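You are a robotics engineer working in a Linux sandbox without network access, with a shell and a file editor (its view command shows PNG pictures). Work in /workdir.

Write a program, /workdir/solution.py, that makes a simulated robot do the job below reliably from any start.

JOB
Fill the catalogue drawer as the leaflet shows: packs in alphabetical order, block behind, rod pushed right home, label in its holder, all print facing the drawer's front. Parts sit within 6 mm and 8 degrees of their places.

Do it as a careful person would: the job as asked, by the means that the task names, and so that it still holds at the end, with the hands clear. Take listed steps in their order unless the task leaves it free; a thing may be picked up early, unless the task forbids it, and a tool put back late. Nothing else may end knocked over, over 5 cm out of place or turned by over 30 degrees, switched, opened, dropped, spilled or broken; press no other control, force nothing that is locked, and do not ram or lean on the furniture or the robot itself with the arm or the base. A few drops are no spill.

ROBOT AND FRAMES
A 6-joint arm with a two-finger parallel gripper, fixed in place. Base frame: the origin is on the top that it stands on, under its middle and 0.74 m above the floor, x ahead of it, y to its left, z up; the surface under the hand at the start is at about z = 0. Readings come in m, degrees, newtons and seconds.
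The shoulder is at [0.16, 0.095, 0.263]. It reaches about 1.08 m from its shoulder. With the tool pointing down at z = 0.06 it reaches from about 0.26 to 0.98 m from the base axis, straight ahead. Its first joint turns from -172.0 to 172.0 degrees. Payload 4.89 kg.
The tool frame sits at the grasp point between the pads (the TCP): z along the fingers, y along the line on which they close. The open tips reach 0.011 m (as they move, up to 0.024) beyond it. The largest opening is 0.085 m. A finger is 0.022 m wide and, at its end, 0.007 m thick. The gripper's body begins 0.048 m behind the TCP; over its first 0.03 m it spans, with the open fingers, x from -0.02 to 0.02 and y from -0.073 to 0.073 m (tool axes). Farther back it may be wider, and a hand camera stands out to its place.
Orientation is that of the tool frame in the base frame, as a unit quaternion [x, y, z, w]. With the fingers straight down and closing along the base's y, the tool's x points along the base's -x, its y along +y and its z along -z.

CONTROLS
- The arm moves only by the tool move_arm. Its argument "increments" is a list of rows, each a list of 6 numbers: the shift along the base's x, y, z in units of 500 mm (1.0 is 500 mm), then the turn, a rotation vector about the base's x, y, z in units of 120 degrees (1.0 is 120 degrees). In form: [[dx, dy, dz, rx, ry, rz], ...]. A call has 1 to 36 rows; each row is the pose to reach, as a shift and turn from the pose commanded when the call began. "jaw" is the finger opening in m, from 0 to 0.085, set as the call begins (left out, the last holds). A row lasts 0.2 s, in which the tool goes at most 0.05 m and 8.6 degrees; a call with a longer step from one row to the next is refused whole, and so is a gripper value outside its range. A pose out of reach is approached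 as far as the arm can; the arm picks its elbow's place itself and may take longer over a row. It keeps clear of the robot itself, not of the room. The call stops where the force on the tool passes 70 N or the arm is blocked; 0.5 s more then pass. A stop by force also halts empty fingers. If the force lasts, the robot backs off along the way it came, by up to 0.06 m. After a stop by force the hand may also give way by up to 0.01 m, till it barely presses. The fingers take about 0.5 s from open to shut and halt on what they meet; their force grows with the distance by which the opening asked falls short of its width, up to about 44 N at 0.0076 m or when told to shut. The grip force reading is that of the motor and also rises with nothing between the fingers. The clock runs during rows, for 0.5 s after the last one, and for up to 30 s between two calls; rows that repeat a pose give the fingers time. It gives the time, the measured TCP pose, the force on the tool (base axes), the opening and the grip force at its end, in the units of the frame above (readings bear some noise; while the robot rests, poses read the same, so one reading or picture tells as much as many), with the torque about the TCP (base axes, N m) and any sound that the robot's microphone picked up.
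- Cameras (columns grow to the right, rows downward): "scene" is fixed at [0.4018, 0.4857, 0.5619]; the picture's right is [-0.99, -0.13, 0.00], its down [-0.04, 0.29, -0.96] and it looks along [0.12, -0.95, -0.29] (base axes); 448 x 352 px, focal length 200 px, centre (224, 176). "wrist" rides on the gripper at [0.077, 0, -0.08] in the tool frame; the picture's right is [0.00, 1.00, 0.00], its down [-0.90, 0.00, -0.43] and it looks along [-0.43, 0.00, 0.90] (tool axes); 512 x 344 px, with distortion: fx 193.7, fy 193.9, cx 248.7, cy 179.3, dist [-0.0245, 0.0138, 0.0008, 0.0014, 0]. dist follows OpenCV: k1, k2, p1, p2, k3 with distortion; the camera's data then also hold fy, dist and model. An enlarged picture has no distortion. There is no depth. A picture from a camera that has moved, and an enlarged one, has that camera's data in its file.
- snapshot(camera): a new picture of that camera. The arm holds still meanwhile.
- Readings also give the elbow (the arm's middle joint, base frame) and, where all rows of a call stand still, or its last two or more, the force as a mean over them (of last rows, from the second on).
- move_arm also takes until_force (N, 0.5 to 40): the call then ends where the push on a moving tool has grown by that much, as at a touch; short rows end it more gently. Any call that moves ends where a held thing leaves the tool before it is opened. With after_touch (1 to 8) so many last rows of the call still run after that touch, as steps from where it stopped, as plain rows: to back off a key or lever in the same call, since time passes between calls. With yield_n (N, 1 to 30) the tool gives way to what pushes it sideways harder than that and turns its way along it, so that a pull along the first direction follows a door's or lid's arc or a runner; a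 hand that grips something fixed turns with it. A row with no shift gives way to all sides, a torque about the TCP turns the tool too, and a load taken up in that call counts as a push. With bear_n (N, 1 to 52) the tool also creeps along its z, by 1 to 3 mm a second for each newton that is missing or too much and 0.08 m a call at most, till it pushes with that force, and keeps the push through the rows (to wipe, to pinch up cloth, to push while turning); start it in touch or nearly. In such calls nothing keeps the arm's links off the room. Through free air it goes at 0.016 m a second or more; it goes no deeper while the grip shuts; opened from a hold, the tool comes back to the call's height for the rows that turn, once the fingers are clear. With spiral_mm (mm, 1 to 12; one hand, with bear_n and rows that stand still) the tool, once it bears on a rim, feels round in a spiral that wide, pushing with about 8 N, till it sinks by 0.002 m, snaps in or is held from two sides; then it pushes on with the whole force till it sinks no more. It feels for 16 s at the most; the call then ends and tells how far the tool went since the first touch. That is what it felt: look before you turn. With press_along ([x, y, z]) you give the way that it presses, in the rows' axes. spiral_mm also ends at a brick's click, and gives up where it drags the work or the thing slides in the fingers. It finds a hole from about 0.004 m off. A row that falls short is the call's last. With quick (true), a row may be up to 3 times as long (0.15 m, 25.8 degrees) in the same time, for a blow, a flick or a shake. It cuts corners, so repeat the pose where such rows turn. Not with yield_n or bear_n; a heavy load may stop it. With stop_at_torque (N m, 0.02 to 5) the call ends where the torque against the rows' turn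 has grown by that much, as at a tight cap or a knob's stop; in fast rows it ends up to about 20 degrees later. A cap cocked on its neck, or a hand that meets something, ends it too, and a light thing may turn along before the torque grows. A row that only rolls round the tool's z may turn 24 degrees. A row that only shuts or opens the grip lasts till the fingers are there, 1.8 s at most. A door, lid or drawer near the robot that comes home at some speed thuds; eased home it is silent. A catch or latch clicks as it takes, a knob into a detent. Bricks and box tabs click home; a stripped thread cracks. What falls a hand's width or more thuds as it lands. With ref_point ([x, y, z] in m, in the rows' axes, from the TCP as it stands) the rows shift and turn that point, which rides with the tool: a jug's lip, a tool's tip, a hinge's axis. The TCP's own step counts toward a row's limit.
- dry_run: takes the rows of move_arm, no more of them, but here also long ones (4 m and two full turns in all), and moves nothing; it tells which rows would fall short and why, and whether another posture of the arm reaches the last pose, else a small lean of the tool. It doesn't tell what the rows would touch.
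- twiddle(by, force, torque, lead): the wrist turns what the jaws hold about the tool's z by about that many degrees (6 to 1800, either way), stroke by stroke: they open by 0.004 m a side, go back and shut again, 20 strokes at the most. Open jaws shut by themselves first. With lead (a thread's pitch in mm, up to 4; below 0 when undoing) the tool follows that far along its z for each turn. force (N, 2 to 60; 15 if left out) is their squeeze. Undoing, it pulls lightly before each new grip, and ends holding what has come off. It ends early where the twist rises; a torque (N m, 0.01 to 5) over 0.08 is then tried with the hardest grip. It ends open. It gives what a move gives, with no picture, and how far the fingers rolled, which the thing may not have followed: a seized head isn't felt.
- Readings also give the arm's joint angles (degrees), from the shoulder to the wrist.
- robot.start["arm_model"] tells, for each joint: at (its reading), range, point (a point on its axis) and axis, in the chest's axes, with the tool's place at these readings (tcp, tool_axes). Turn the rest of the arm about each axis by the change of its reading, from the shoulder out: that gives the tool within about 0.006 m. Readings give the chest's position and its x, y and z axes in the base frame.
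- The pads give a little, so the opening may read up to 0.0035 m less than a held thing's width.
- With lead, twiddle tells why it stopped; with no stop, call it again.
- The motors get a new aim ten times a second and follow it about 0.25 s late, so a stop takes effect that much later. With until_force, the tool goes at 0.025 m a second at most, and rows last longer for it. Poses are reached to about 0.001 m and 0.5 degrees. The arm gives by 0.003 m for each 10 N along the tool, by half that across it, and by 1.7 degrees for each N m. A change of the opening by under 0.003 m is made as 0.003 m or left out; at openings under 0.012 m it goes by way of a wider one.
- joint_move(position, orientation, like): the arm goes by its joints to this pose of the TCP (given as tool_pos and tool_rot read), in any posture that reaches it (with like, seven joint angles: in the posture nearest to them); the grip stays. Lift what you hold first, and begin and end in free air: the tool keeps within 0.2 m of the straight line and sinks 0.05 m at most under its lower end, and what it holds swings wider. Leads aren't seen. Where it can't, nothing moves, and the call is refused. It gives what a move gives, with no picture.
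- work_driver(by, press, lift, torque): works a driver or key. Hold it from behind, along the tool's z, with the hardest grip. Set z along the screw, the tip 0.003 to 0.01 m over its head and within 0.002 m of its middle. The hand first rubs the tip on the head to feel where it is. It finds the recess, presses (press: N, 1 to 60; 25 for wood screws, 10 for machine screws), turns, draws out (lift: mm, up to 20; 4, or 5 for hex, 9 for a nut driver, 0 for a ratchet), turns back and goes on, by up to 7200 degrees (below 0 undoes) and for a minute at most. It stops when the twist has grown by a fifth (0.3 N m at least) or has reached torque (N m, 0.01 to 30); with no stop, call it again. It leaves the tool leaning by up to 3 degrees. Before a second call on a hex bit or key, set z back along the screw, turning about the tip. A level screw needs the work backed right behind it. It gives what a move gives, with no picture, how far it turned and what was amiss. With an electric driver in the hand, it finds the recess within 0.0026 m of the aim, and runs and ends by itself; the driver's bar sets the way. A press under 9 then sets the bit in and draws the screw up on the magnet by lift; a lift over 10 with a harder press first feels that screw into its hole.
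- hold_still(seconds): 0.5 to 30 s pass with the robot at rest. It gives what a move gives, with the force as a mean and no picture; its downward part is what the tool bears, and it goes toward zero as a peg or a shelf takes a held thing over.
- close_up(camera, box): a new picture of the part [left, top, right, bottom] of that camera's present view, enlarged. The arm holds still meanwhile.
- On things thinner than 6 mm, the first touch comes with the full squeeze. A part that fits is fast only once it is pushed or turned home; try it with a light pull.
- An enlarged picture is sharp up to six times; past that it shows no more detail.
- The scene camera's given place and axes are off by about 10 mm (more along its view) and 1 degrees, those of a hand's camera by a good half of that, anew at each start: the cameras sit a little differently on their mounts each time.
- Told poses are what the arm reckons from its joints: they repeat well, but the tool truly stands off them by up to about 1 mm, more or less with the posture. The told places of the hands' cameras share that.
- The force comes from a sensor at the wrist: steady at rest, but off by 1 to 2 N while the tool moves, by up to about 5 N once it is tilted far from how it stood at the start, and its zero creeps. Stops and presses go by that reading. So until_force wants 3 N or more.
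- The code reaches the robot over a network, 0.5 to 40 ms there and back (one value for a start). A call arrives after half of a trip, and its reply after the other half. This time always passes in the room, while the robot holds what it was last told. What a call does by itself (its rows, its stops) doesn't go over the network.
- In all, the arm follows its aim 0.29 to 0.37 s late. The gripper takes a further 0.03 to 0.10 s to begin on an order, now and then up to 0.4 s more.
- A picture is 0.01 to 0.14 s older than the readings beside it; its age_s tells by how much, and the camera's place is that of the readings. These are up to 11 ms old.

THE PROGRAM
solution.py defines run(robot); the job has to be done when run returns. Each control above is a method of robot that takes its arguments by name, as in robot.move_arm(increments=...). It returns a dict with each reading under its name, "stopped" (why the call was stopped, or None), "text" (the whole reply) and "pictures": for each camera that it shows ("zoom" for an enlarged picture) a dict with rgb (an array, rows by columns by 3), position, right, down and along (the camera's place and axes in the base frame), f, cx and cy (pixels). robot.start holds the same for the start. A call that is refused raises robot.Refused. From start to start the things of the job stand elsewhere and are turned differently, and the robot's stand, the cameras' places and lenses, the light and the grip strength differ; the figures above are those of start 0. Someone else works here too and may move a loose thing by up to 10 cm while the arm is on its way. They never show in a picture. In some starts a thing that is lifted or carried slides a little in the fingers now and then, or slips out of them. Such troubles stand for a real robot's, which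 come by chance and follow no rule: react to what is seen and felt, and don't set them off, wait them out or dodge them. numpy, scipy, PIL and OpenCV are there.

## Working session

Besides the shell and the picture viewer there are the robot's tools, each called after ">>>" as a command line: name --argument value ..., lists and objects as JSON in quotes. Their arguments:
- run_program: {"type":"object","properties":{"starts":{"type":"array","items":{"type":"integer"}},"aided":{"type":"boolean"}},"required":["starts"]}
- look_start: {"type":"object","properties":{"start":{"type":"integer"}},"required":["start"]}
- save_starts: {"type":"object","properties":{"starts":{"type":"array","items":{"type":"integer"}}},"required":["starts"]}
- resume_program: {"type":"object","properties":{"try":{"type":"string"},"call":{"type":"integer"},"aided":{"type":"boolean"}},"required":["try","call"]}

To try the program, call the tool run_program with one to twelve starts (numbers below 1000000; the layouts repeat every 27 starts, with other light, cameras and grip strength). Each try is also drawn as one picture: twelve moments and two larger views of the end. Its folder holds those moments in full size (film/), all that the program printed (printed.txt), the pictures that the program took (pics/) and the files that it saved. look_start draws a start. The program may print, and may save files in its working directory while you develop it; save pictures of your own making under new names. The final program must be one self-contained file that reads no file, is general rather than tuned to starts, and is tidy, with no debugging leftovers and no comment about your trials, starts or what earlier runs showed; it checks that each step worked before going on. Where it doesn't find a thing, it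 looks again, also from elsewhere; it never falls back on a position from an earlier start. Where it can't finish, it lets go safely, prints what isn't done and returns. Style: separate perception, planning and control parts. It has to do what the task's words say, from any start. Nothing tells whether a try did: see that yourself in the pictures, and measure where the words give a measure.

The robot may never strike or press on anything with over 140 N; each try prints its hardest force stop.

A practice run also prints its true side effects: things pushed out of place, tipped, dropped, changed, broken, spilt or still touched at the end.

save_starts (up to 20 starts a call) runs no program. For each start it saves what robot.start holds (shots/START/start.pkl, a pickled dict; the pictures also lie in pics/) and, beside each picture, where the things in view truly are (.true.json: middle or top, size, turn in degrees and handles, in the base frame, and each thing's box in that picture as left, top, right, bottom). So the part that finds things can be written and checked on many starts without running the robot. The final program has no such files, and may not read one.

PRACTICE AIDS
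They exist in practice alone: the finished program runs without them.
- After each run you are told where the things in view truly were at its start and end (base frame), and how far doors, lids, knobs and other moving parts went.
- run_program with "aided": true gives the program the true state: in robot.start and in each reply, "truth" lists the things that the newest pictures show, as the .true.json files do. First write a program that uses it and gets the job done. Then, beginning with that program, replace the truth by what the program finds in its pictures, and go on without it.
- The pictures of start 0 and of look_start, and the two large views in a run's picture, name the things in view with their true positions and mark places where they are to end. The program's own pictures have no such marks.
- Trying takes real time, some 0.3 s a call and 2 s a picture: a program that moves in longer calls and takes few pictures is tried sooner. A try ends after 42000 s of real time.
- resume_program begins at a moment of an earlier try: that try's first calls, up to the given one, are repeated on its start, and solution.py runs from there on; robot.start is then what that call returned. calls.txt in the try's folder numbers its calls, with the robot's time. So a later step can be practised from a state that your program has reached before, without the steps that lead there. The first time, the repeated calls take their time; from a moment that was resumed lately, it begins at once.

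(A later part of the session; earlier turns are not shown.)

```bash
cd /workdir && ls && ls dev src && wc -l src/* && cat dev/build.sh && cat src/a_head.py src/b_shapes.py
```

```text
dev
pics
runs
shots
solution.py
src
start0
dev:
base0.py
build.sh
collect.py
ed.py
fing.py
from.sh
hist.py
hooks.py
l.sh
layouts.py
lib.py
measure.py
mont.py
off.pkl
ortho0.py
showdata.py
slips.py
t_cal.py
t_col.py
t_find.py
t_fing.py
t_hand.py
t_lab.py
t_plan.py
t_v.py
tri.py
x_chaos.py
x_drawer.py
x_main.py
x_resume.py

src:
a_head.py
b_shapes.py
c_vision.py
d_plan.py
e_control.py
f_job.py
   121 src/a_head.py
   341 src/b_shapes.py
   459 src/c_vision.py
   525 src/d_plan.py
   354 src/e_control.py
   417 src/f_job.py
  2217 total
#!/bin/bash
# build.sh [extra files]: no argument gives the clean program
cd /workdir
if [ $# = 0 ]; then cat src/[a-z]_*.py | grep -v '#DEV' > solution.py; else cat src/[a-z]_*.py "$@" > solution.py; fi
python -c "import ast;ast.parse(open('solution.py').read())"
"""Fill a catalogue drawer: five card packs, the follower block, the rod, the label.

Parts of this file: geometry, shapes, perception, planning, control, the job.
Lengths are in metres and angles in degrees; a pose is a 4 x 4 matrix.
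"""
import copy
import functools
import itertools

import cv2
import numpy as np
from scipy.spatial import ConvexHull
from scipy.spatial.transform import Rotation

MM = 0.001
UP = np.array([0.0, 0.0, 1.0])


class Setback(Exception):
    """A step did not work; it may be tried again once the things in doubt have been found anew."""

    def __init__(self, reason, *in_doubt):
        super().__init__(reason)
        self.in_doubt = in_doubt


# ============================================================================
# Geometry
# ============================================================================

def frame(rotation=None, position=(0.0, 0.0, 0.0)):
    pose = np.eye(4)
    if rotation is not None:
        pose[:3, :3] = rotation
    pose[:3, 3] = position
    return pose


def shift(x=0.0, y=0.0, z=0.0):
    return frame(position=(x, y, z))


def turn(axis, degrees):
    i, j = {"x": (1, 2), "y": (2, 0), "z": (0, 1)}[axis]
    c, s = np.cos(np.radians(degrees)), np.sin(np.radians(degrees))
    pose = np.eye(4)
    pose[i, i], pose[i, j], pose[j, i], pose[j, j] = c, -s, s, c
    return pose


def inverse(pose):
    return np.linalg.inv(pose)


def apply(pose, points):
    return np.asarray(points) @ pose[:3, :3].T + pose[:3, 3]


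def from_twist(twist):
    """Pose of a shift (m) and a rotation vector (radians)."""
    return frame(cv2.Rodrigues(np.array(twist[3:], float))[0], twist[:3])


def to_twist(pose):
    return np.r_[pose[:3, 3], Rotation.from_matrix(pose[:3, :3]).as_rotvec()]


def adjoint(pose):
    """Carries a small twist from the pose's own frame to its parent's."""
    rotation = pose[:3, :3]
    lever = np.cross(np.eye(3), pose[:3, 3]) @ rotation
    return np.block([[rotation, lever], [np.zeros((3, 3)), rotation]])


def apart(first, second):
    """Distance and angle between two poses."""
    chord = np.linalg.norm(first[:3, :3] - second[:3, :3]) / np.sqrt(8)
    return np.linalg.norm(first[:3, 3] - second[:3, 3]), 2 * np.degrees(np.arcsin(min(chord, 1.0)))


def blend(first, second, share):
    twist = to_twist(inverse(first) @ second)
    return first @ from_twist(twist * share)


def bearing(vector):
    return np.degrees(np.arctan2(vector[1], vector[0]))


def wrap(degrees):
    return (degrees + 180.0) % 360.0 - 180.0


def unit(vector):
    return np.asarray(vector) / (np.linalg.norm(vector, axis=-1, keepdims=True) + 1e-12)


def about(pivot, move):
    """The move, carried out in the pivot's frame."""
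    return pivot @ move @ inverse(pivot)


def upright(pose):
    """The pose set level on the table."""
    return shift(*pose[:2, 3]) @ turn("z", bearing(pose[:3, 0]))


DOWN = turn("y", 180)


class Boxes:
    """Solid boxes, given as pairs of a pose and the (low, high) corners of boxes in it."""

    def __init__(self, solids):
        self.backs = np.array([inverse(pose @ frame(position=box.mean(0))) for pose, boxes in solids for box in boxes])
        self.halves = np.vstack([(boxes[:, 1] - boxes[:, 0]) / 2 for _, boxes in solids])

    def distances(self, points):
        """From each point to the nearest box; below zero inside it."""
        beyond = np.abs(self.backs[:, :3, :3] @ points.T + self.backs[:, :3, 3:]) - self.halves[..., None]
        return (np.sqrt((beyond.clip(0) ** 2).sum(1)) + beyond.max(1).clip(None, 0)).min(0)


# ============================================================================
# Shapes. Drawn in millimetres: x is the long side, print faces -y, z is up.
# ============================================================================

class Shape:
    """Solid boxes, outline points and coloured surface spots of a rigid thing."""

    def __init__(self, spacing):
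        self.spacing = spacing
        self.solids = np.zeros((0, 2, 3))
        self.points, self.tangents = np.zeros((0, 3)), np.zeros((0, 3))
        self.radii, self.glossy = np.zeros(0), np.zeros(0, bool)
        self.spots, self.materials = np.zeros((0, 3)), []

    def line(self, start, end, radii=(0, 0), glossy=False, spacing=None):
        start, end = np.array(start, float), np.array(end, float)
        count = max(1, round(np.linalg.norm(end - start) / (spacing or self.spacing)))
        share = (np.arange(count) + 0.5) / count
        self.points = np.vstack([self.points, (start + np.outer(share, end - start)) * MM])
        self.tangents = np.vstack([self.tangents, np.tile(unit(end - start), (count, 1))])
        self.radii = np.r_[self.radii, (radii[0] + share * (radii[1] - radii[0])) * MM]
        self.glossy = np.r_[self.glossy, np.full(count, glossy)]

    def path(self, *corners, **style):
        for start, end in zip(corners, corners[1:]):
            self.line(start, end, **style)

    def solid(self, xs, ys, zs):
        self.solids = np.vstack([self.solids, [np.sort(np.array([xs, ys, zs], float)).T * MM]])
        return self

    def box(self, xs, ys, zs, **style):
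        self.solid(xs, ys, zs)
        for i, j in itertools.product((0, 1), repeat=2):
            self.line((xs[0], ys[i], zs[j]), (xs[1], ys[i], zs[j]), **style)
            self.line((xs[i], ys[0], zs[j]), (xs[i], ys[1], zs[j]), **style)
            self.line((xs[i], ys[j], zs[0]), (xs[i], ys[j], zs[1]), **style)

    def ring(self, y, z, radius, count=10):
        angles = np.linspace(0, 2 * np.pi, count + 1)
        radius /= np.cos(np.pi / count)
        self.path(*[(radius * np.cos(a), y, z + radius * np.sin(a)) for a in angles], spacing=4 * radius)

    def barrel(self, start, end, first, last, spacing=None):
        """Both flanks of a round brass piece with these radii at its ends."""
        for side in (-1, 1):
            self.line(start, end, (side * first, side * last), True, spacing)

    def paint(self, material, xs, ys, zs):
        spots = np.array(list(itertools.product(xs, ys, zs))) * MM
        self.spots = np.vstack([self.spots, spots])
        self.materials += [material] * len(spots)

    @property
    def corners(self):
        return np.array(list(itertools.product(*zip(self.solids[:, 0].min(0), self.solids[:, 1].max(0)))))

    @property
    def middle(self):
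        return self.corners.mean(0)

    @property
    def radius(self):
        return np.linalg.norm(self.corners[0] - self.middle)


PACK_COLOURS = ("red", "yellow", "green", "blue", "purple")  # A-D, E-H, I-M, N-R, S-Z
PACK_THICKNESS, PACK_HEIGHT, BLOCK_HEIGHT = 24 * MM, 76 * MM, 96 * MM
FLOOR, INNER_FRONT, INNER_BACK, FRONT_HEIGHT = 6 * MM, 18 * MM, 169.3 * MM, 96 * MM
HOLE_HEIGHT, HOLDER_SEAT, HOLDER_MIDDLE = 17 * MM, 65 * MM, -1.85 * MM
ROD_HALF, KNOB_LENGTH, LABEL_WIDTH, LABEL_HEIGHT = 97 * MM, 18 * MM, 58 * MM, 32 * MM


def tab_place(rank):
    """The tab on the front cover steps to the right with the pack's rank in the alphabet."""
    return (25 * rank - 50) * MM


def pack_shape(rank):
    shape, colour, tab = Shape(4), PACK_COLOURS[rank], tab_place(rank) / MM
    shape.box((-62.5, 62.5), (-12, 12), (0, 76))
    shape.solid((tab - 12.4, tab + 12.4), (-12, -9.8), (75, 92))
    for y in (-12, -9.8):
        shape.path((tab - 12.4, y, 76), (tab - 12.4, y, 92), (tab + 12.4, y, 92), (tab + 12.4, y, 76))
    for side in (-1, 1):
        y = side * 10.5
        shape.path((-62.5, y, 0), (-62.5, y, 76), (62.5, y, 76), (62.5, y, 0))
        shape.ring(side * 12, 11, 4, 8)
    for z in (27, 31):
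        shape.path((-62.6, -12, z), (62.6, -12, z), (62.6, 12, z), (-62.6, 12, z), (-62.6, -12, z), spacing=8)
    shape.path((-27.7, -12, 38.7), (27.7, -12, 38.7), (27.7, -12, 68.8), (-27.7, -12, 68.8), (-27.7, -12, 38.7))
    shape.paint("cards", range(-56, 57, 14), (-4, 4), [76])
    shape.paint("cards", (-62.5, 62.5), [0], (15, 45, 65))
    shape.paint(colour, (-55, -40, 40, 55), (-12, 12), (15, 42, 55, 68))
    shape.paint(colour, (-24, 24), [12], (43, 50, 57, 64))
    shape.paint("paper", (-24, 24), [-12], (43, 50, 57, 64))
    shape.paint(colour, (tab - 6, tab + 6), [-9.8], (81, 87))
    return shape


def block_shape():
    shape = Shape(4)
    shape.box((-62.5, 62.5), (-12, 12), (0, 52))
    shape.box((-15.8, 15.8), (-8.6, 8.6), (52, 95.6), glossy=True)
    shape.paint("walnut", (-55, -42, -28, 28, 42, 55), (-5, 5), [52])
    shape.paint("walnut", range(-54, 55, 27), (-12, 12), (20, 42))
    shape.paint("brass", (-9, 0, 9), [0], [96])
    shape.paint("brass", (-8, 8), (-9, 9), (62, 74, 86))
    shape.paint("brass", (-16, 16), [0], (62, 74, 86))
    return shape


def drawer_shape():
    """The origin is at the foot of the front's outer face."""
    shape = Shape(6)
    shape.box((-76, 76), (0, 18), (0, 96), spacing=4)
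    shape.box((-65, 65), (169.3, 177.3), (0, 58))
    shape.solid((-66, 66), (17, 170), (0, 5.5))
    shape.path((-65, 18, 5.5), (65, 18, 5.5), (65, 169.3, 5.5), (-65, 169.3, 5.5), (-65, 18, 5.5), spacing=12)
    shape.box((-30, 30), (-5.4, 0), (61, 65))
    for side in (-1, 1):
        shape.box((side * 65, side * 72), (18, 177.3), (0, 58))
        shape.box((side * 30, side * 34), (-5.4, 0), (65, 95), spacing=4)
        shape.box((side * 25, side * 30), (-5.4, -3.7), (65, 94))
    shape.solid((-8, 8), (-22, -12), (40, 56))
    shape.ring(-19, 48, 10, 12)
    shape.ring(-0.2, 17, 7, 12)
    shape.ring(-0.2, 17, 3.15, 8)
    shape.paint("front", range(-66, 67, 12), [9], [96])
    shape.paint("front", (-64, -48, 48, 64), [0], (25, 50, 75))
    shape.paint("front", (-50, -20, 20, 50), [18], (65, 85))
    shape.paint("oak", (-68.5, 68.5), range(30, 170, 25), [58])
    shape.paint("oak", range(-50, 51, 25), [173.3], [58])
    shape.paint("oak", (-35, 0, 35), (55, 95, 135), [6])
    shape.paint("brass", (-3, 3), [-17], [57.5])
    return shape


def rod_shape():
    """The point is at +x, the knob at -x."""
    shape = Shape(2.5)
    for wide, high in ((5.5, 5.5), (7.3, 3), (3, 7.3)):
        shape.solid((-95, -81), (-wide, wide), (-high, high))
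    shape.solid((-97, -79), (-4, 4), (-4, 4))
    shape.solid((-79, 96.5), (-0.4, 0.4), (-0.4, 0.4))
    shape.barrel((-95, 0, 0), (-81, 0, 0), 8, 8, 1.2)
    shape.barrel((-76, 0, 0), (92, 0, 0), 2.36, 2.36, 3.5)
    shape.barrel((92, 0, 0), (97, 0, 0), 2.36, 0.75, 0.6)
    for x, radius in ((-97, 6), (-95, 8), (-81, 8), (-79, 6)):
        shape.path(*[(x, radius * np.cos(a), radius * np.sin(a)) for a in np.linspace(0, 2 * np.pi, 21)], glossy=True)
    shape.paint("brass", range(-70, 93, 9), [0], [0.5])
    shape.paint("brass", (-93, -88, -83), (-4.5, 0, 4.5), [6])
    return shape


def rest_shape():
    shape = Shape(4)
    shape.box((-70, 70), (-17, 17), (0, 6))
    for end in (-1, 1):
        shape.solid((end * 60, end * 67), (-9, 9), (6, 17.4))
        for side in (-1, 1):
            shape.box((end * 60, end * 67), (side * 3.2, side * 9), (6, 23))
    shape.paint("brown", range(-54, 55, 18), (-11, 11), [6])
    return shape


def label_shape():
    shape = Shape(2)
    shape.box((-29, 29), (-1, 1), (0, 32))
    shape.line((-29, -1, 26), (29, -1, 26))
    shape.paint("cards", (-20, 0, 20), [0], [32])
    shape.paint("paper", (-26, 26), (-1, 1), (10, 15, 20))
    shape.paint("paper", range(-24, 25, 12), (-1, 1), (3.5, 23))
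    shape.paint("paper", range(-24, 25, 8), [1], [29])
    shape.paint("red", range(-24, 25, 8), [-1], [29])
    return shape


def stand_shape():
    shape = Shape(3)
    shape.box((-24, 24), (-16, 16), (0, 5.5))
    for side in (-1, 1):
        shape.box((-24, 24), (side * 1.3, side * 9), (5.5, 12.7))
    shape.paint("brown", (-18, -6, 6, 18), (-12, 12), [5.5])
    shape.paint("brown", (-18, -6, 6, 18), (-6, 6), [12.7])
    return shape


def leaflet_shape():
    """The sheet lies in z = 0; the solid also stands for the easel under it."""
    shape = Shape(12).solid((-210, 210), (0, 305), (-190, 0))
    shape.path((-210, 0, 0), (210, 0, 0), (210, 305, 0), (-210, 305, 0), (-210, 0, 0))
    shape.paint("paper", range(-200, 201, 50), (8, 85, 160, 240, 290), [0])
    return shape


def tip_reach(gap):
    """How far the fingertips stand beyond the TCP at this opening."""
    return np.sqrt(0.0571 ** 2 - (gap / 2 - 0.0058) ** 2) - 0.0328


def hand_shape(gap):
    """The gripper in the tool frame, with the edges of its pads."""
    shape, half, tip = Shape(1.5), gap / 2 / MM + 0.2, tip_reach(gap) / MM
    for side in (-1, 1):
        shape.solid((-11, 11), (side * half, side * (half + 6.7)), (tip - 37.5, tip))
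        shape.solid((-8, 8), (side * (half + 6), side * (half + 15)), (tip - 45, tip - 5))
        shape.solid((-20, 20), (side * (half + 2), side * (half + 36)), (-75, tip - 38))
        shape.solid((-20, 20), (side * min(half + 2, half / 2 + 4), side * 74), (-90, tip - 55))
        shape.line((-11, side * half, tip - 36), (-11, side * half, tip - 4))
        shape.line((-8, side * half, tip - 0.2), (8, side * half, tip - 0.2), spacing=0.8)
        shape.line((11, side * (half + 1.55), tip - 30), (11, side * (half + 1.55), tip - 4))
        shape.line((11, side * (half + 6.7), tip - 30), (11, side * (half + 6.7), tip - 4))
    return shape.solid((-20, 20), (-30, 30), (-90, -57))


FLAT = (shift(z=12 * MM) @ turn("x", 90), shift(z=12 * MM) @ turn("x", -90))
ON_END = (shift(z=62.5 * MM) @ turn("y", 90), shift(z=62.5 * MM) @ turn("y", -90))
FACE_UP, FACE_DOWN = shift(z=MM) @ turn("x", -90), shift(z=MM) @ turn("x", 90)
ALL_SLANTS = tuple(turn("x", lean) @ turn("z", spin) for lean in range(0, 181, 18) for spin in
                   np.linspace(0, 360, max(1, 4 * round(5 * np.sin(np.radians(lean)))), endpoint=False))


def half_turns(height):
    return tuple(about(shift(z=height / 2), turn(axis, 180)) for axis in "xyz")


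class Thing:
    """A named thing, and where it was last seen.

    stances and fallen are the ways in which it rests on the table, slants those in which it may
    lie against something; lookalikes are the turns that leave most of its outline as it is.
    """

    def __init__(self, name, shape, marks, stances=(np.eye(4),), fallen=(), slants=(), lookalikes=(), enough=0.4):
        self.name, self.shape, self.marks, self.stances, self.fallen = name, shape, marks, stances, fallen
        self.slants, self.lookalikes, self.enough = slants, lookalikes, enough
        self.pose = self.holder = self.lost_at = None

    @property
    def middle(self):
        return apply(self.pose, self.shape.middle)

    def lose(self):
        """Forgets the pose, all but the place on the table."""
        if self.pose is not None:
            self.lost_at, self.pose = self.middle * (1, 1, 0), None


class World:
    """Everything on the table that the job is about."""

    def __init__(self):
        self.drawer = Thing("drawer", drawer_shape(), ("front", "oak"), enough=0.3)
        self.packs = [Thing(f"{colour} pack", pack_shape(rank), (colour, colour, "cards"), fallen=FLAT + ON_END,
                            slants=ALL_SLANTS, lookalikes=half_turns(PACK_HEIGHT))
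                      for rank, colour in enumerate(PACK_COLOURS)]
        self.block = Thing("block", block_shape(), ("walnut", "brass"), fallen=(FLAT[0], ON_END[0]), slants=ALL_SLANTS)
        self.rod = Thing("rod", rod_shape(), ("brass",), (shift(z=20 * MM), shift(z=5.3 * MM) @ turn("y", 1.85)),
                         slants=[turn("y", pitch) for pitch in range(-48, 49, 6)], enough=0.33)
        self.rest = Thing("rod rest", rest_shape(), ("brown",))
        self.label = Thing("label", label_shape(), ("paper",), (shift(z=6 * MM), FACE_UP), (FACE_DOWN,), ALL_SLANTS)
        self.stand = Thing("label stand", stand_shape(), ("brown",))
        self.leaflet = Thing("leaflet", leaflet_shape(), ("paper", "paper", "walnut"), (turn("x", 60),))
        self.plinth = Thing("robot stand", Shape(10).solid((-140, 140), (-210, 140), (78, 100)), ())
        self.plinth.shape.solid((-5, 125), (-65, 65), (100, 330))
        self.plinth.pose = np.eye(4)
        self.things = [self.drawer, self.leaflet, *self.packs, self.block, self.rest, self.rod,
                       self.stand, self.label, self.plinth]
        self.rod.holder, self.label.holder = self.rest, self.stand
        self.filed, self.table = [], None

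    @property
    def rod_depth(self):
        """How far the rod's point is past the face of the drawer's front."""
        return apply(inverse(self.drawer.pose) @ self.rod.pose, (ROD_HALF, 0, 0))[1]

    def put(self, thing, pose):
        """Notes a new pose; the drawer takes its contents along."""
        if thing is self.drawer:
            for part in self.filed:
                part.pose = pose @ inverse(thing.pose) @ part.pose
        thing.pose = pose

    def with_(self, thing):
        """The thing and those that it lies in or holds."""
        for group in ([self.drawer, *self.filed], [self.rod, self.rest], [self.label, self.stand]):
            if thing in group:
                return group
        return [thing]

    def loose_near(self, place):
        return [thing for thing in self.things[2:-1] if thing.pose is not None and thing not in self.filed
                and np.linalg.norm(thing.middle - place) < thing.shape.radius + 0.11]

    def solids(self, *but):
        return [(thing.pose, thing.shape.solids) for thing in self.things
                if thing.pose is not None and thing not in but]

    def figure(self, thing):
        """The thing's shape and the solids that may hide it; the drawer's contents count as its own."""
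        contents, shape = self.filed if thing is self.drawer else [], copy.copy(thing.shape)
        for part in contents:
            boxes = np.sort(apply(inverse(thing.pose) @ part.pose, part.shape.solids), axis=1)
            shape.solids = np.vstack([shape.solids, boxes])
        return shape, self.solids(thing, *contents)

    def bounds(self):
        """The pole on the robot's stand, and the wall behind the leaflet."""
        bounds = [(np.eye(4), np.array([[[-0.115, -0.195, 0], [-0.065, -0.145, 1.5]]]))]
        if self.leaflet.pose is not None:
            bounds.append((upright(self.leaflet.pose), np.array([[[-2, 0.19, 0], [2, 0.6, 2]]])))
        return bounds

    def in_work_area(self, places, margin=0.2):
        """Within the arm's reach, round the things of the job, and neither on nor behind the leaflet."""
        inside = np.linalg.norm(places[..., :2], axis=-1) < 1.2
        if self.drawer.pose is not None:
            inside &= np.linalg.norm(places - self.drawer.middle, axis=-1) < 0.75
        if self.leaflet.pose is not None:
            local = apply(inverse(upright(self.leaflet.pose)), places)
            inside &= local[..., 1] < np.where(np.abs(local[..., 0]) < 0.22, -0.012, 0.15)
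        if self.table is not None:
            inside &= (places[..., :2] @ self.table[:, :2].T + self.table[:, 2]).max(-1) < margin
        return inside

    def mark_table(self):
        """The table is known to reach at least as far as things stand on it."""
        self.table = ConvexHull([thing.middle[:2] for thing in self.things if thing.pose is not None]).equations

    def is_plausible(self, thing, pose):
        """The leaflet faces the drawer; all else lies in the work area, on something and not inside it."""
        if thing is self.leaflet:
            return apply(inverse(upright(pose)), self.drawer.middle)[1] < 0
        points = apply(pose, thing.shape.points)
        gaps = Boxes(self.figure(thing)[1]).distances(points)
        borne = points[:, 2].min() < 0.02 or gaps.min() < 8 * MM
        return (borne and np.mean(gaps < -0.5 * MM) < 0.2 and points[:, 2].min() > -6 * MM
                and self.in_work_area(apply(pose, thing.shape.middle)))
```

```bash
cd /workdir && cat src/c_vision.py
```

```text
# ============================================================================
# Perception
# ============================================================================

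# Mean and spread of log brightness, log red/green and log blue/green, against the table's.
MATERIALS = {
    "table": ((-0.10, 0.00, 0.00), (0.30, 0.025, 0.04)),
    "grey": ((-0.40, -0.12, 0.22), (0.70, 0.035, 0.05)),
    "red": ((-0.55, 0.62, 0.06), (0.35, 0.14, 0.06)),
    "yellow": ((-0.15, 0.05, -0.68), (0.40, 0.04, 0.17)),
    "green": ((-0.35, -0.55, -0.23), (0.25, 0.12, 0.06)),
    "blue": ((-0.85, -0.37, 0.54), (0.40, 0.10, 0.11)),
    "purple": ((-0.38, 0.23, 0.66), (0.35, 0.07, 0.14)),
    "cards": ((0.27, -0.07, 0.06), (0.22, 0.02, 0.03)),
    "paper": ((0.28, -0.09, 0.13), (0.22, 0.025, 0.04)),
    "walnut": ((-0.95, 0.16, 0.03), (0.30, 0.08, 0.06)),
    "brass": ((-0.65, 0.18, -0.60), (0.55, 0.10, 0.25)),
    "front": ((-0.45, 0.25, -0.27), (0.22, 0.04, 0.07)),
    "oak": ((-0.12, 0.09, -0.10), (0.28, 0.03, 0.04)),
    "brown": ((-0.87, 0.18, -0.12), (0.33, 0.045, 0.075)),
}
MATERIAL_INDEX = {name: index for index, name in enumerate(MATERIALS)}
DIRECTIONS = 12


def hidden(points, eye, solids):
    """Which of the points lie behind one of the boxes, seen from the eye."""
    covered = np.zeros(len(points), bool)
    for pose, boxes in solids:
        back = inverse(pose)
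        origin = apply(back, eye)
        rate = 1 / (apply(back, points) - origin + 1e-12)[:, None, :]
        near, far = (boxes[:, 0] + 1e-4 - origin) * rate, (boxes[:, 1] - 1e-4 - origin) * rate
        enter, leave = np.minimum(near, far).max(2), np.maximum(near, far).min(2)
        covered |= (np.maximum(enter, 0) < np.minimum(leave, 1)).any(1)
    return covered


class Lens:
    """The hand camera: its place on the tool, the true offset from that place, its colour cast."""

    def __init__(self, picture, tool):
        self.f, self.centre = picture["f"], np.array([picture["cx"], picture["cy"]])
        self.size = np.array(picture["rgb"].shape[1::-1])
        self.mounts = [inverse(tool) @ self.told_pose(picture)]
        self.offset = np.eye(4)
        self.table_tone = np.zeros(3)

    @staticmethod
    def told_pose(picture):
        axes = np.array([picture["right"], picture["down"], picture["along"]]).T
        return frame(Rotation.from_matrix(axes).as_matrix(), picture["position"])

    @property
    def mount(self):
        return from_twist(np.mean([to_twist(mount) for mount in self.mounts[-12:]], axis=0)) @ self.offset

    def window(self, tool, points, border=0.012):
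        """The part of the camera's view that holds these points, as a box for a close-up."""
        local = apply(inverse(tool @ self.mount), points)
        depth = np.maximum(local[:, 2:], 0.02)
        pixels = local[:, :2] / depth * self.f + self.centre
        low = np.clip((pixels - border * self.f / depth).min(0), 0, self.size)
        high = np.clip((pixels + border * self.f / depth).max(0), 0, self.size)
        half = self.size / 2 * np.clip(((high - low) / self.size).max(), 0.25, 1)
        middle = np.clip((low + high) / 2, half, self.size - half)
        return [int(round(value)) for value in np.r_[middle - half, middle + half]]

    def learn_table(self, shots):
        """The table is the commonest warm colour in view."""
        tones = np.vstack([shot.tone[::4, ::4].reshape(-1, 3) for shot in shots])
        tones = tones[tones[:, 0] > np.percentile(tones[:, 0], 35)]
        warmth = tones[:, 1] - tones[:, 2]
        self.table_tone = np.median(tones[warmth > np.mean(np.percentile(warmth, [4, 90]))], axis=0)


class Shot:
    """One picture of the hand camera, free of distortion, with the hand's state at that time."""

    def __init__(self, picture, lens, tool, gap):
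        self.lens, self.told, self.tool = lens, lens.told_pose(picture), tool
        self.hand = hand_shape(gap)
        self.f, self.centre = picture["f"], np.array([picture["cx"], picture["cy"]]) - 0.5
        rgb = np.asarray(picture["rgb"], np.float32)
        self.size = np.array(rgb.shape[1::-1])
        if picture.get("dist") is not None:
            given = np.array([[self.f, 0, self.centre[0]], [0, picture["fy"], self.centre[1]], [0, 0, 1]])
            square = given.copy()
            square[1, 1] = self.f
            maps = cv2.initUndistortRectifyMap(given, np.array(picture["dist"], float), None, square,
                                               tuple(self.size.tolist()), cv2.CV_32FC1)
            rgb = cv2.remap(rgb, *maps, cv2.INTER_CUBIC, borderMode=cv2.BORDER_REPLICATE).clip(0)
        self.rgb = cv2.GaussianBlur(rgb, (0, 0), 0.6)
        self.tone = self.tone_of(self.rgb)
        self._distances = self._beliefs = None

    @staticmethod
    def tone_of(rgb):
        red, green, blue = np.moveaxis(np.log(rgb + 8), -1, 0)
        return np.stack([(red + green + blue) / 3, red - green, blue - green], axis=-1)

    @property
    def eye(self):
        return self.told @ self.lens.offset

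    def project(self, points):
        local = apply(inverse(self.eye), points)
        return local[..., :2] / np.maximum(local[..., 2:], 1e-3) * self.f + self.centre

    def shows(self, points, solids=()):
        pixels = self.project(points)
        inside = np.all((pixels > 3) & (pixels < self.size - 4), axis=1)
        inside[inside] = ~hidden(points[inside], self.eye[:3, 3], [*solids, (self.tool, self.hand.solids)])
        return inside

    def mask(self, solids):
        """1 where the picture shows neither the hand nor one of the boxes."""
        free = np.ones(self.size[::-1], np.float32)
        for pose, boxes in [*solids, (self.tool, self.hand.solids)]:
            for box in boxes:
                corners = apply(pose, list(itertools.product(*box.T)))
                corners[:, 2] = corners[:, 2].clip(0)
                if apply(inverse(self.eye), corners)[:, 2].min() > 0.01:
                    cv2.fillConvexPoly(free, cv2.convexHull(np.int32(self.project(corners).round())), 0)
        return cv2.erode(free, np.ones((3, 3)))

    @property
    def distances(self):
        """For each edge direction, how many pixels away the nearest such edge is."""
        if self._distances is None:
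            tone = cv2.GaussianBlur(self.tone, (0, 0), 0.7) * np.float32([1, 1.6, 1.3])
            across, down = cv2.Scharr(tone, -1, 1, 0) / 32, cv2.Scharr(tone, -1, 0, 1) / 32
            xx, yy, xy = (across ** 2).sum(2), (down ** 2).sum(2), (across * down).sum(2)
            angle = 0.5 * np.arctan2(cv2.blur(2 * xy, (3, 3)), cv2.blur(xx - yy, (3, 3)))
            strength = np.sqrt(xx + yy)
            grain = cv2.medianBlur(np.clip(strength * 4000, 0, 255).astype(np.uint8), 31) / 4000
            strength = np.minimum(1000 * strength / np.clip(2 * grain, 0.012, 0.035), 30000)
            edges = cv2.Canny((strength * np.cos(angle)).astype(np.int16), (strength * np.sin(angle)).astype(np.int16),
                              1000, 1900, L2gradient=True) > 0
            turns = np.arange(DIRECTIONS) * np.pi / DIRECTIONS
            self._distances = np.array([
                cv2.distanceTransform(np.uint8(~(edges & (np.abs(np.sin(angle - a)) < 0.3))), cv2.DIST_L2, 3)
                for a in turns]).clip(0, 1000)
        return self._distances

    @property
    def beliefs(self):
        """For each material, how well each pixel's colour agrees with it, from 0 to 1."""
        if self._beliefs is None:
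            tone = self.tone - self.lens.table_tone.astype(np.float32)
            odds = np.array([(1 + (((tone - np.float32(mean)) / np.float32(spread)) ** 2).sum(2) / 6) ** -4.5
                             / np.float32(np.prod(spread)) for mean, spread in MATERIALS.values()])
            self._beliefs = np.sqrt(odds / odds.max(0))
        return self._beliefs


class Aspect:
    """What one shot can show of a shape near a given pose."""

    def __init__(self, shot, shape, pose, solids, most=None):
        self.shot = shot
        eye = apply(inverse(pose), shot.eye[:3, 3])
        outward = unit(np.cross(shape.tangents, shape.points - eye))
        points = shape.points + outward * shape.radii[:, None]
        solids = [*solids, (pose, shape.solids)]
        chosen = np.arange(len(points))[::1 + len(points) // (3 * most) if most else 1]
        chosen = chosen[shot.shows(apply(pose, points[chosen]), solids)]
        self.points, self.tangents, self.glossy = points[chosen], shape.tangents[chosen], shape.glossy[chosen]
        self.weights = np.linalg.norm(np.cross(self.tangents, unit(self.points - eye)), axis=1)
        seen = shot.shows(apply(pose, shape.spots), solids)
        self.spots = shape.spots[seen]
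        self.materials = np.array([MATERIAL_INDEX[name] for name in shape.materials], int)[seen]
        self.scale = shot.f / np.linalg.norm(eye - shape.middle)

    def _pixels(self, views, points):
        local = views[:, :3, :3] @ points.T + views[:, :3, 3:]
        return local[:, :2] / np.maximum(local[:, 2:], 1e-3) * self.shot.f + self.shot.centre[:, None]

    def _cells(self, pixels):
        cells = np.clip(pixels + 0.5, 0, self.shot.size[:, None] - 1).astype(int)
        return cells[:, 1], cells[:, 0]

    def tally(self, poses, tolerance):
        """For each pose: the sums of agreement with the picture's edges and with its colours."""
        views = inverse(self.shot.eye) @ poses
        pixels = self._pixels(views, self.points)
        run = self._pixels(views, self.points + MM * self.tangents) - pixels
        direction = np.rint(np.arctan2(run[:, 0], -run[:, 1]) / np.pi * DIRECTIONS).astype(int) % DIRECTIONS
        distance = self.shot.distances[(direction, *self._cells(pixels))]
        edges = np.maximum(0, 1 - distance / (2 + tolerance * self.scale)) @ self.weights
        colours = self.shot.beliefs[(self.materials, *self._cells(self._pixels(views, self.spots)))].sum(1)
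        return np.array([edges, colours])

    def measure(self, pose, reach):
        """For each outline point: the way in pixels to the nearest edge, its weight, its rate per twist."""
        view = inverse(self.shot.eye) @ pose
        local = apply(view, self.points)
        pixels = self._pixels(view[None], self.points)[0].T
        along = unit(self._pixels(view[None], self.points + 0.1 * MM * self.tangents)[0].T - pixels)
        normal = along[:, ::-1] * (1, -1)
        steps = np.arange(-np.ceil(reach) - 1.5, np.ceil(reach) + 1.6, 0.5)
        grid = (pixels[:, None, None] + normal[:, None, None] * steps[:, None, None]
                + along[:, None, None] * np.linspace(-2.4, 2.4, 5)[:, None]).reshape(len(pixels), -1, 2)
        strip = cv2.remap(self.shot.rgb, grid.astype(np.float32), None, cv2.INTER_CUBIC, borderMode=cv2.BORDER_REPLICATE)
        strip = strip.reshape(len(pixels), len(steps), -1, 3).mean(2).clip(0)
        plain = np.linalg.norm(strip[:, 2:] - strip[:, :-2], axis=2) / (strip.mean((1, 2))[:, None] + 40)
        tone = Shot.tone_of(strip)
        tinted = np.linalg.norm((tone[:, 2:] - tone[:, :-2])[..., 1:], axis=2)
        slope = np.where(self.glossy[:, None], tinted, plain)
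        before, here, after = slope[:, :-2], slope[:, 1:-1], slope[:, 2:]
        offsets = steps[2:-2] + np.clip(0.25 * (after - before) / (2 * here - before - after + 1e-9), -0.25, 0.25)
        firmness = here ** 2 / (here ** 2 + 0.04 ** 2 + (0.25 * slope.max(1, keepdims=True)) ** 2)
        merit = ((here >= before) & (here > after)) * firmness * np.exp(-1.5 * (offsets / reach) ** 2)
        rows, best = np.arange(len(pixels)), merit.argmax(1)
        pull = np.c_[normal, -(normal * local[:, :2]).sum(1) / local[:, 2]] * (self.shot.f / local[:, 2:])
        pull = pull @ view[:3, :3]
        return offsets[rows, best], merit[rows, best] * self.weights, np.c_[pull, np.cross(self.points, pull)]


def agreement(aspects, poses, tolerance):
    """From 0 to 1, how well the shape at each pose explains the shots."""
    edges, colours = sum(aspect.tally(poses, tolerance) for aspect in aspects)
    edges = edges / (sum(aspect.weights.sum() for aspect in aspects) + 4)
    spots = sum(len(aspect.spots) for aspect in aspects)
    return edges * (0.25 + 0.75 * (colours + 0.5) / (spots + 1))


def likeness(shots, shape, pose, solids=(), tolerance=0):
    return agreement([Aspect(shot, shape, pose, solids) for shot in shots], pose[None], tolerance)[0]


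def search(shots, shape, seeds, spans, solids=(), keep=3, steps=5, finest=0):
    """Coarse-to-fine search near each (pose, pivot) seed.

    spans tell how far the pose may be off, as a twist about the pivot, a frame on the shape.
    Returns the best (agreement, pose, pivot) of the most promising seeds, best first.
    """
    spans = np.array(spans, float)
    lever = np.r_[1, 1, 1, [shape.radius] * 3]
    first = max((spans * lever).max() / steps, 0.4 * MM)
    counts = np.ceil(spans * lever / first - 1e-9).astype(int)
    grid = np.array(list(itertools.product(*[range(-n, n + 1) for n in counts]))) * spans / np.maximum(counts, 1)
    around = np.array(list(itertools.product(*[(-1, 0, 1) if n else (0,) for n in counts]))) / lever

    def rank(aspects, pose, pivot, twists, tolerance):
        moves = np.tile(np.eye(4), (len(twists), 1, 1))
        moves[:, :3, :3], moves[:, :3, 3] = Rotation.from_rotvec(twists[:, 3:]).as_matrix(), twists[:, :3]
        poses = pose @ pivot @ moves @ inverse(pivot)
        scores = agreement(aspects, poses, tolerance)
        order = np.argsort(-scores)[:3 * steps]
        return scores[order[0]], poses[order[0]], twists[order]

    def aspects_at(pose, most):
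        return [Aspect(shot, shape, pose, solids, most) for shot in shots]

    rough = [(*rank(aspects_at(pose, 70), pose, pivot, grid, first), pose, pivot) for pose, pivot in seeds]
    found = []
    for _, best, twists, pose, pivot in sorted(rough, key=lambda entry: -entry[0])[:keep]:
        aspects, step = aspects_at(best, 200), first
        while step > max(finest, 0.8 / max(aspect.scale for aspect in aspects)):
            step /= 2
            twists = np.unique((twists[:, None] + around * step).reshape(-1, 6).round(7), axis=0)
            _, best, twists = rank(aspects, pose, pivot, twists, step)
        found.append((likeness(shots, shape, best, solids), best, pivot))
    return sorted(found, key=lambda entry: -entry[0])


def evidence(shot, shape, pose, solids, reach):
    """Normal equations for a twist of the pose that lays the outline on the shot's edges."""
    aspect = Aspect(shot, shape, pose, solids)
    if not len(aspect.points):
        return np.zeros((6, 6)), np.zeros(6)
    offsets, weights, rates = aspect.measure(pose, reach)
    weighted = rates.T * weights / 0.6 ** 2
    return weighted @ rates, weighted @ offsets


def refine(shots, shape, pose, pivot, spreads, solids=()):
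    """The pose to a fraction of a pixel; spreads bound each part of a twist about the pivot."""
    carry = adjoint(pivot) * np.array(spreads)
    total = np.zeros(6)
    for reach in (3.0, 2.5, 2.0, 1.5, 1.5, 1.2, 1.2):
        parts = [evidence(shot, shape, pose, solids, reach) for shot in shots]
        matrix, vector = sum(part[0] for part in parts), sum(part[1] for part in parts)
        step = np.linalg.solve(carry.T @ matrix @ carry + np.eye(6), carry.T @ vector - total)
        total += step
        pose = pose @ pivot @ from_twist(step * spreads) @ inverse(pivot)
    return pose


def fit_in_hand(shots, shape, in_hand, slide):
    """How the shape sits in the tool frame: as thought, unless a slide between the pads explains the shots better."""
    tool, pivot, fits = shots[0].tool, inverse(in_hand) @ shift(z=0.018), []
    for spans, steps, bonus in (([0.003, 0.001, 0.0012, 0, 0.015, 0.008], 4, 0.04),
                                ([0.002, 0.001, slide[1] / 2, slide[3], 0, 0], 6, 0),
                                ([slide[0], 0.001, slide[1], 0, slide[2], 0.008], 12, 0)):
        pose = search(shots, shape, [(tool @ in_hand, pivot)], spans, steps=steps)[0][1]
        pose = refine(shots, shape, pose, pivot, [0.002, 0.0005, 0.001, 0.005, 0.01, 0.005])
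        fits.append((likeness(shots, shape, pose) + bonus, pose))
    score, pose = max(fits, key=lambda fit: fit[0])
    return score, inverse(tool) @ pose


def on_table(way, angle):
    return np.array([way, way, 0, 0, 0, np.radians(angle)])


def calibrate_on_fingers(shot):
    """Shifts the camera on its mount till the pads are seen where they are."""
    lens = shot.lens
    seen = search([shot], shot.hand, [(shot.tool, np.eye(4))], [0.022, 0.016, 0.026, 0, 0, 0])[0][1]
    seen = refine([shot], shot.hand, seen, np.eye(4), [0.01] * 3 + [0.005] * 3)
    lens.offset = inverse(shot.told) @ shot.tool @ inverse(seen) @ shot.eye


def calibrate_on_thing(fingers, shots, shape, pose, solids):
    """Sets the camera's offset so that a thing is seen at one place on the table from all sides.

    Returns that pose, or None if the shots do not agree on one.
    """
    lens, links, pivot = fingers.lens, [], frame(position=shape.middle)

    def link(shot, figure, seen, screens, play):
        middle = frame(position=figure.middle)
        seen = refine([shot], figure, seen, middle, [0.004] * 3 + [0.015] * 3, screens)
        weight = evidence(shot, figure, seen, screens, 1.2)[0]
        slack = adjoint(middle) * np.repeat(play, 3)
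        links.append((shot, inverse(shot.eye) @ seen, np.linalg.solve(np.eye(6) + weight @ slack @ slack.T, weight)))
        return likeness([shot], figure, seen, screens)

    link(fingers, fingers.hand, fingers.tool, (), (0.2 * MM, 0.01))
    for shot in shots:
        seen = search([shot], shape, [(pose, pivot)], [0.012, 0.012, 0.004, 0, 0, 0.04], solids)[0][1]
        if link(shot, shape, seen, solids, (0.4 * MM, 0.002)) < 0.25:
            return None
    spreads = np.array([0.01] * 3 + [0.012] * 3 + [0.1, 0.1, 0.0005, 0.001, 0.001, 1])
    offset, total = lens.offset, np.r_[to_twist(lens.offset), np.zeros(6)]
    for softness in (1e6, 1e3, 100, 30, 30, 30):
        matrix, vector = np.diag(spreads ** -2), -total / spreads ** 2
        for shot, view, weight in links:
            rate = np.c_[-adjoint(inverse(view)), np.eye(6) * (shot is not fingers)]
            error = to_twist(inverse(shot.tool if shot is fingers else pose) @ shot.told @ offset @ view)
            weight = weight / (1 + error @ weight @ error / softness)
            matrix, vector = matrix + rate.T @ weight @ rate, vector + rate.T @ weight @ error
        step = np.linalg.solve(matrix, vector)
        offset, pose, total = offset @ from_twist(step[:6]), pose @ from_twist(step[6:]), total + step
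    misses = [apply(shot.told @ offset @ view - pose, shape.middle)[:2] for shot, view, _ in links[1:]]
    log('calibration', tw(offset), np.linalg.norm(misses, axis=1) * 1000)  #DEV
    if np.linalg.norm(misses, axis=1).max() > 2.5 * MM:
        return None
    lens.offset = offset
    return pose


def colour_votes(shots, thing, height, screens):
    """Places at this height, how strongly the shots show the thing's colours there, and how well they see them."""
    cell, corner, cells = 0.01, np.array([-0.3, -1.15]), (150, 230)
    plane = np.array([[cell, 0, corner[0]], [0, cell, corner[1]], [0, 0, height], [0, 0, 1]])
    places = np.dstack([*np.meshgrid(*map(np.arange, cells)), np.ones(cells[::-1])]) @ plane[:3].T
    votes = voters = 0
    for shot in shots:
        free = shot.mask(screens)
        layers = np.dstack([free] + [free * shot.beliefs[MATERIAL_INDEX[mark]] ** 2 for mark in thing.marks])
        camera = np.array([[shot.f, 0, shot.centre[0]], [0, shot.f, shot.centre[1]], [0, 0, 1]])
        layers = cv2.warpPerspective(cv2.blur(layers, (5, 5)), camera @ inverse(shot.eye)[:3] @ plane, cells,
                                     flags=cv2.WARP_INVERSE_MAP | cv2.INTER_LINEAR)
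        layers = cv2.GaussianBlur(layers, (0, 0), (0.01 + thing.shape.radius / 6) / cell)
        local = apply(inverse(shot.eye), places)
        say = layers[..., 0] * (local[..., 2] > 0) * (0.55 / np.linalg.norm(local, axis=2)) ** 3
        votes += say * np.prod(layers[..., 1:] / (layers[..., :1] + 0.05), axis=2).clip(0) ** (0.5 / len(thing.marks))
        voters += say
    return places, votes, voters


def colour_peaks(shots, thing, world, height, screens, count):
    """The likeliest places of the thing by its colours; those near where it was lost count for more."""
    places, votes, voters = colour_votes(shots, thing, height, screens)
    score = votes / (voters + 0.3) * world.in_work_area(places)
    if thing.lost_at is not None:
        score /= 1 + np.linalg.norm(places - thing.lost_at, axis=2) / 0.15
    peaks = []
    for _ in range(count):
        peaks.append(places.reshape(-1, 3)[score.argmax()])
        score[np.linalg.norm(places - peaks[-1], axis=2) < 0.03 + 0.4 * thing.shape.radius] = -1
    return peaks


def colour_centre(shots, thing, world, near):
    """The point in space, not far from this one, where all the shots show the thing's colours."""
    layers = [colour_votes(shots, thing, height, ())[:2] for height in np.arange(0, 0.125, 0.01)]
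    places, votes = map(np.array, zip(*layers))
    votes *= world.in_work_area(places) & (np.linalg.norm((places - near)[..., :2], axis=-1) < 0.06)
    return places.reshape(-1, 3)[votes.argmax()]


def best_shots(shots, place, solids, count=3):
    """The nearest shots that have this place in view."""
    near = place + 0.03 * np.vstack([np.eye(3), -np.eye(3)[:2]])
    showing = [shot for shot in shots if shot.shows(near, solids).sum() >= 2]
    return sorted(showing, key=lambda shot: np.linalg.norm(shot.eye[:3, 3] - place))[:count]


def level_pivot(shape, pose):
    """A frame on the shape, at its middle, whose z points up when the shape has this pose."""
    return inverse(pose) @ shift(*apply(pose, shape.middle)) @ turn("z", bearing(pose[:3, 0]))


def search_round(shots, shape, place, stances, solids):
    """Searches all headings of a shape that rests near this place."""
    seeds = []
    for stance, heading in itertools.product(stances, range(0, 360, 30)):
        pose = shift(*place[:2]) @ turn("z", heading) @ shift(*-apply(stance, shape.middle)[:2]) @ stance
        seeds.append((pose, level_pivot(shape, pose)))
    return search(shots, shape, seeds, on_table(0.012 + 0.4 * shape.radius, 15), solids, keep=3 + len(stances))


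def search_askew(shots, shape, place, slants, solids):
    """The best poses of a shape whose middle is near this place, at any of these slants and any heading."""
    seeds, way = [], 0.012 + 0.35 * shape.radius
    for slant, heading in itertools.product(slants, range(0, 360, 30)):
        pose = turn("z", heading) @ slant @ frame(position=-shape.middle)
        pose = shift(*place[:2], max(place[2], way / 2 - apply(pose, shape.points)[:, 2].min())) @ pose
        seeds.append((pose, level_pivot(shape, pose)))
    found = search(shots, shape, seeds, [way, way, way / 2, 0, 0, 0.26], solids, keep=30, steps=3, finest=way / 8)
    return fit_freely(shots, shape, fit_freely(shots, shape, [pose for _, pose, _ in found], solids), solids)


def fit_freely(shots, shape, poses, solids):
    """The best fits near these poses when the shape may lean and rise."""
    rolls = bool(shape.corners[-1, 2] > 0.01)
    spans = np.array([0.008, 0.008, 0.008, 0.16 * rolls, 0.16, 0.16])
    seeds = [(pose, frame(position=shape.middle)) for pose in poses]
    found = search(shots, shape, seeds, spans, solids, keep=8, steps=2)
    return [refine(shots, shape, pose, pivot, spans / 4 + 1e-5, solids) for _, pose, pivot in found[:4]]


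def find(shots, thing, world, stances, count=5):
    """Likely poses of a thing that may rest anywhere on the table, the likeliest first."""
    found, (shape, solids) = [], world.figure(thing)
    for peak in colour_peaks(shots, thing, world, apply(stances[0], shape.middle)[2], solids, count):
        showing = best_shots(shots, peak, solids)
        found += search_round(showing, shape, peak, stances, solids) if showing else []
    poses = []
    for _, pose, _ in sorted(found, key=lambda entry: -entry[0]):
        if world.is_plausible(thing, pose) and all(
                np.linalg.norm(apply(pose - other, thing.shape.middle)) > 0.04 for other in poses):
            poses.append(pose)
    return poses


def stripe_shows(shot, pose):
    """Whether the label shows the red stripe of its printed side where this pose has it."""
    if unit(apply(inverse(pose), shot.eye[:3, 3]))[1] > -0.12:
        return False
    grid = np.array([[(x, -1, z) for x in range(-24, 25, 3)] for z in np.arange(24, 33, 0.5)]) * MM
    redness = cv2.remap(shot.tone[..., 1], np.float32(shot.project(apply(pose, grid))), None, cv2.INTER_LINEAR)
    return np.median(redness.max(0)) - shot.lens.table_tone[1] > 0.35
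```

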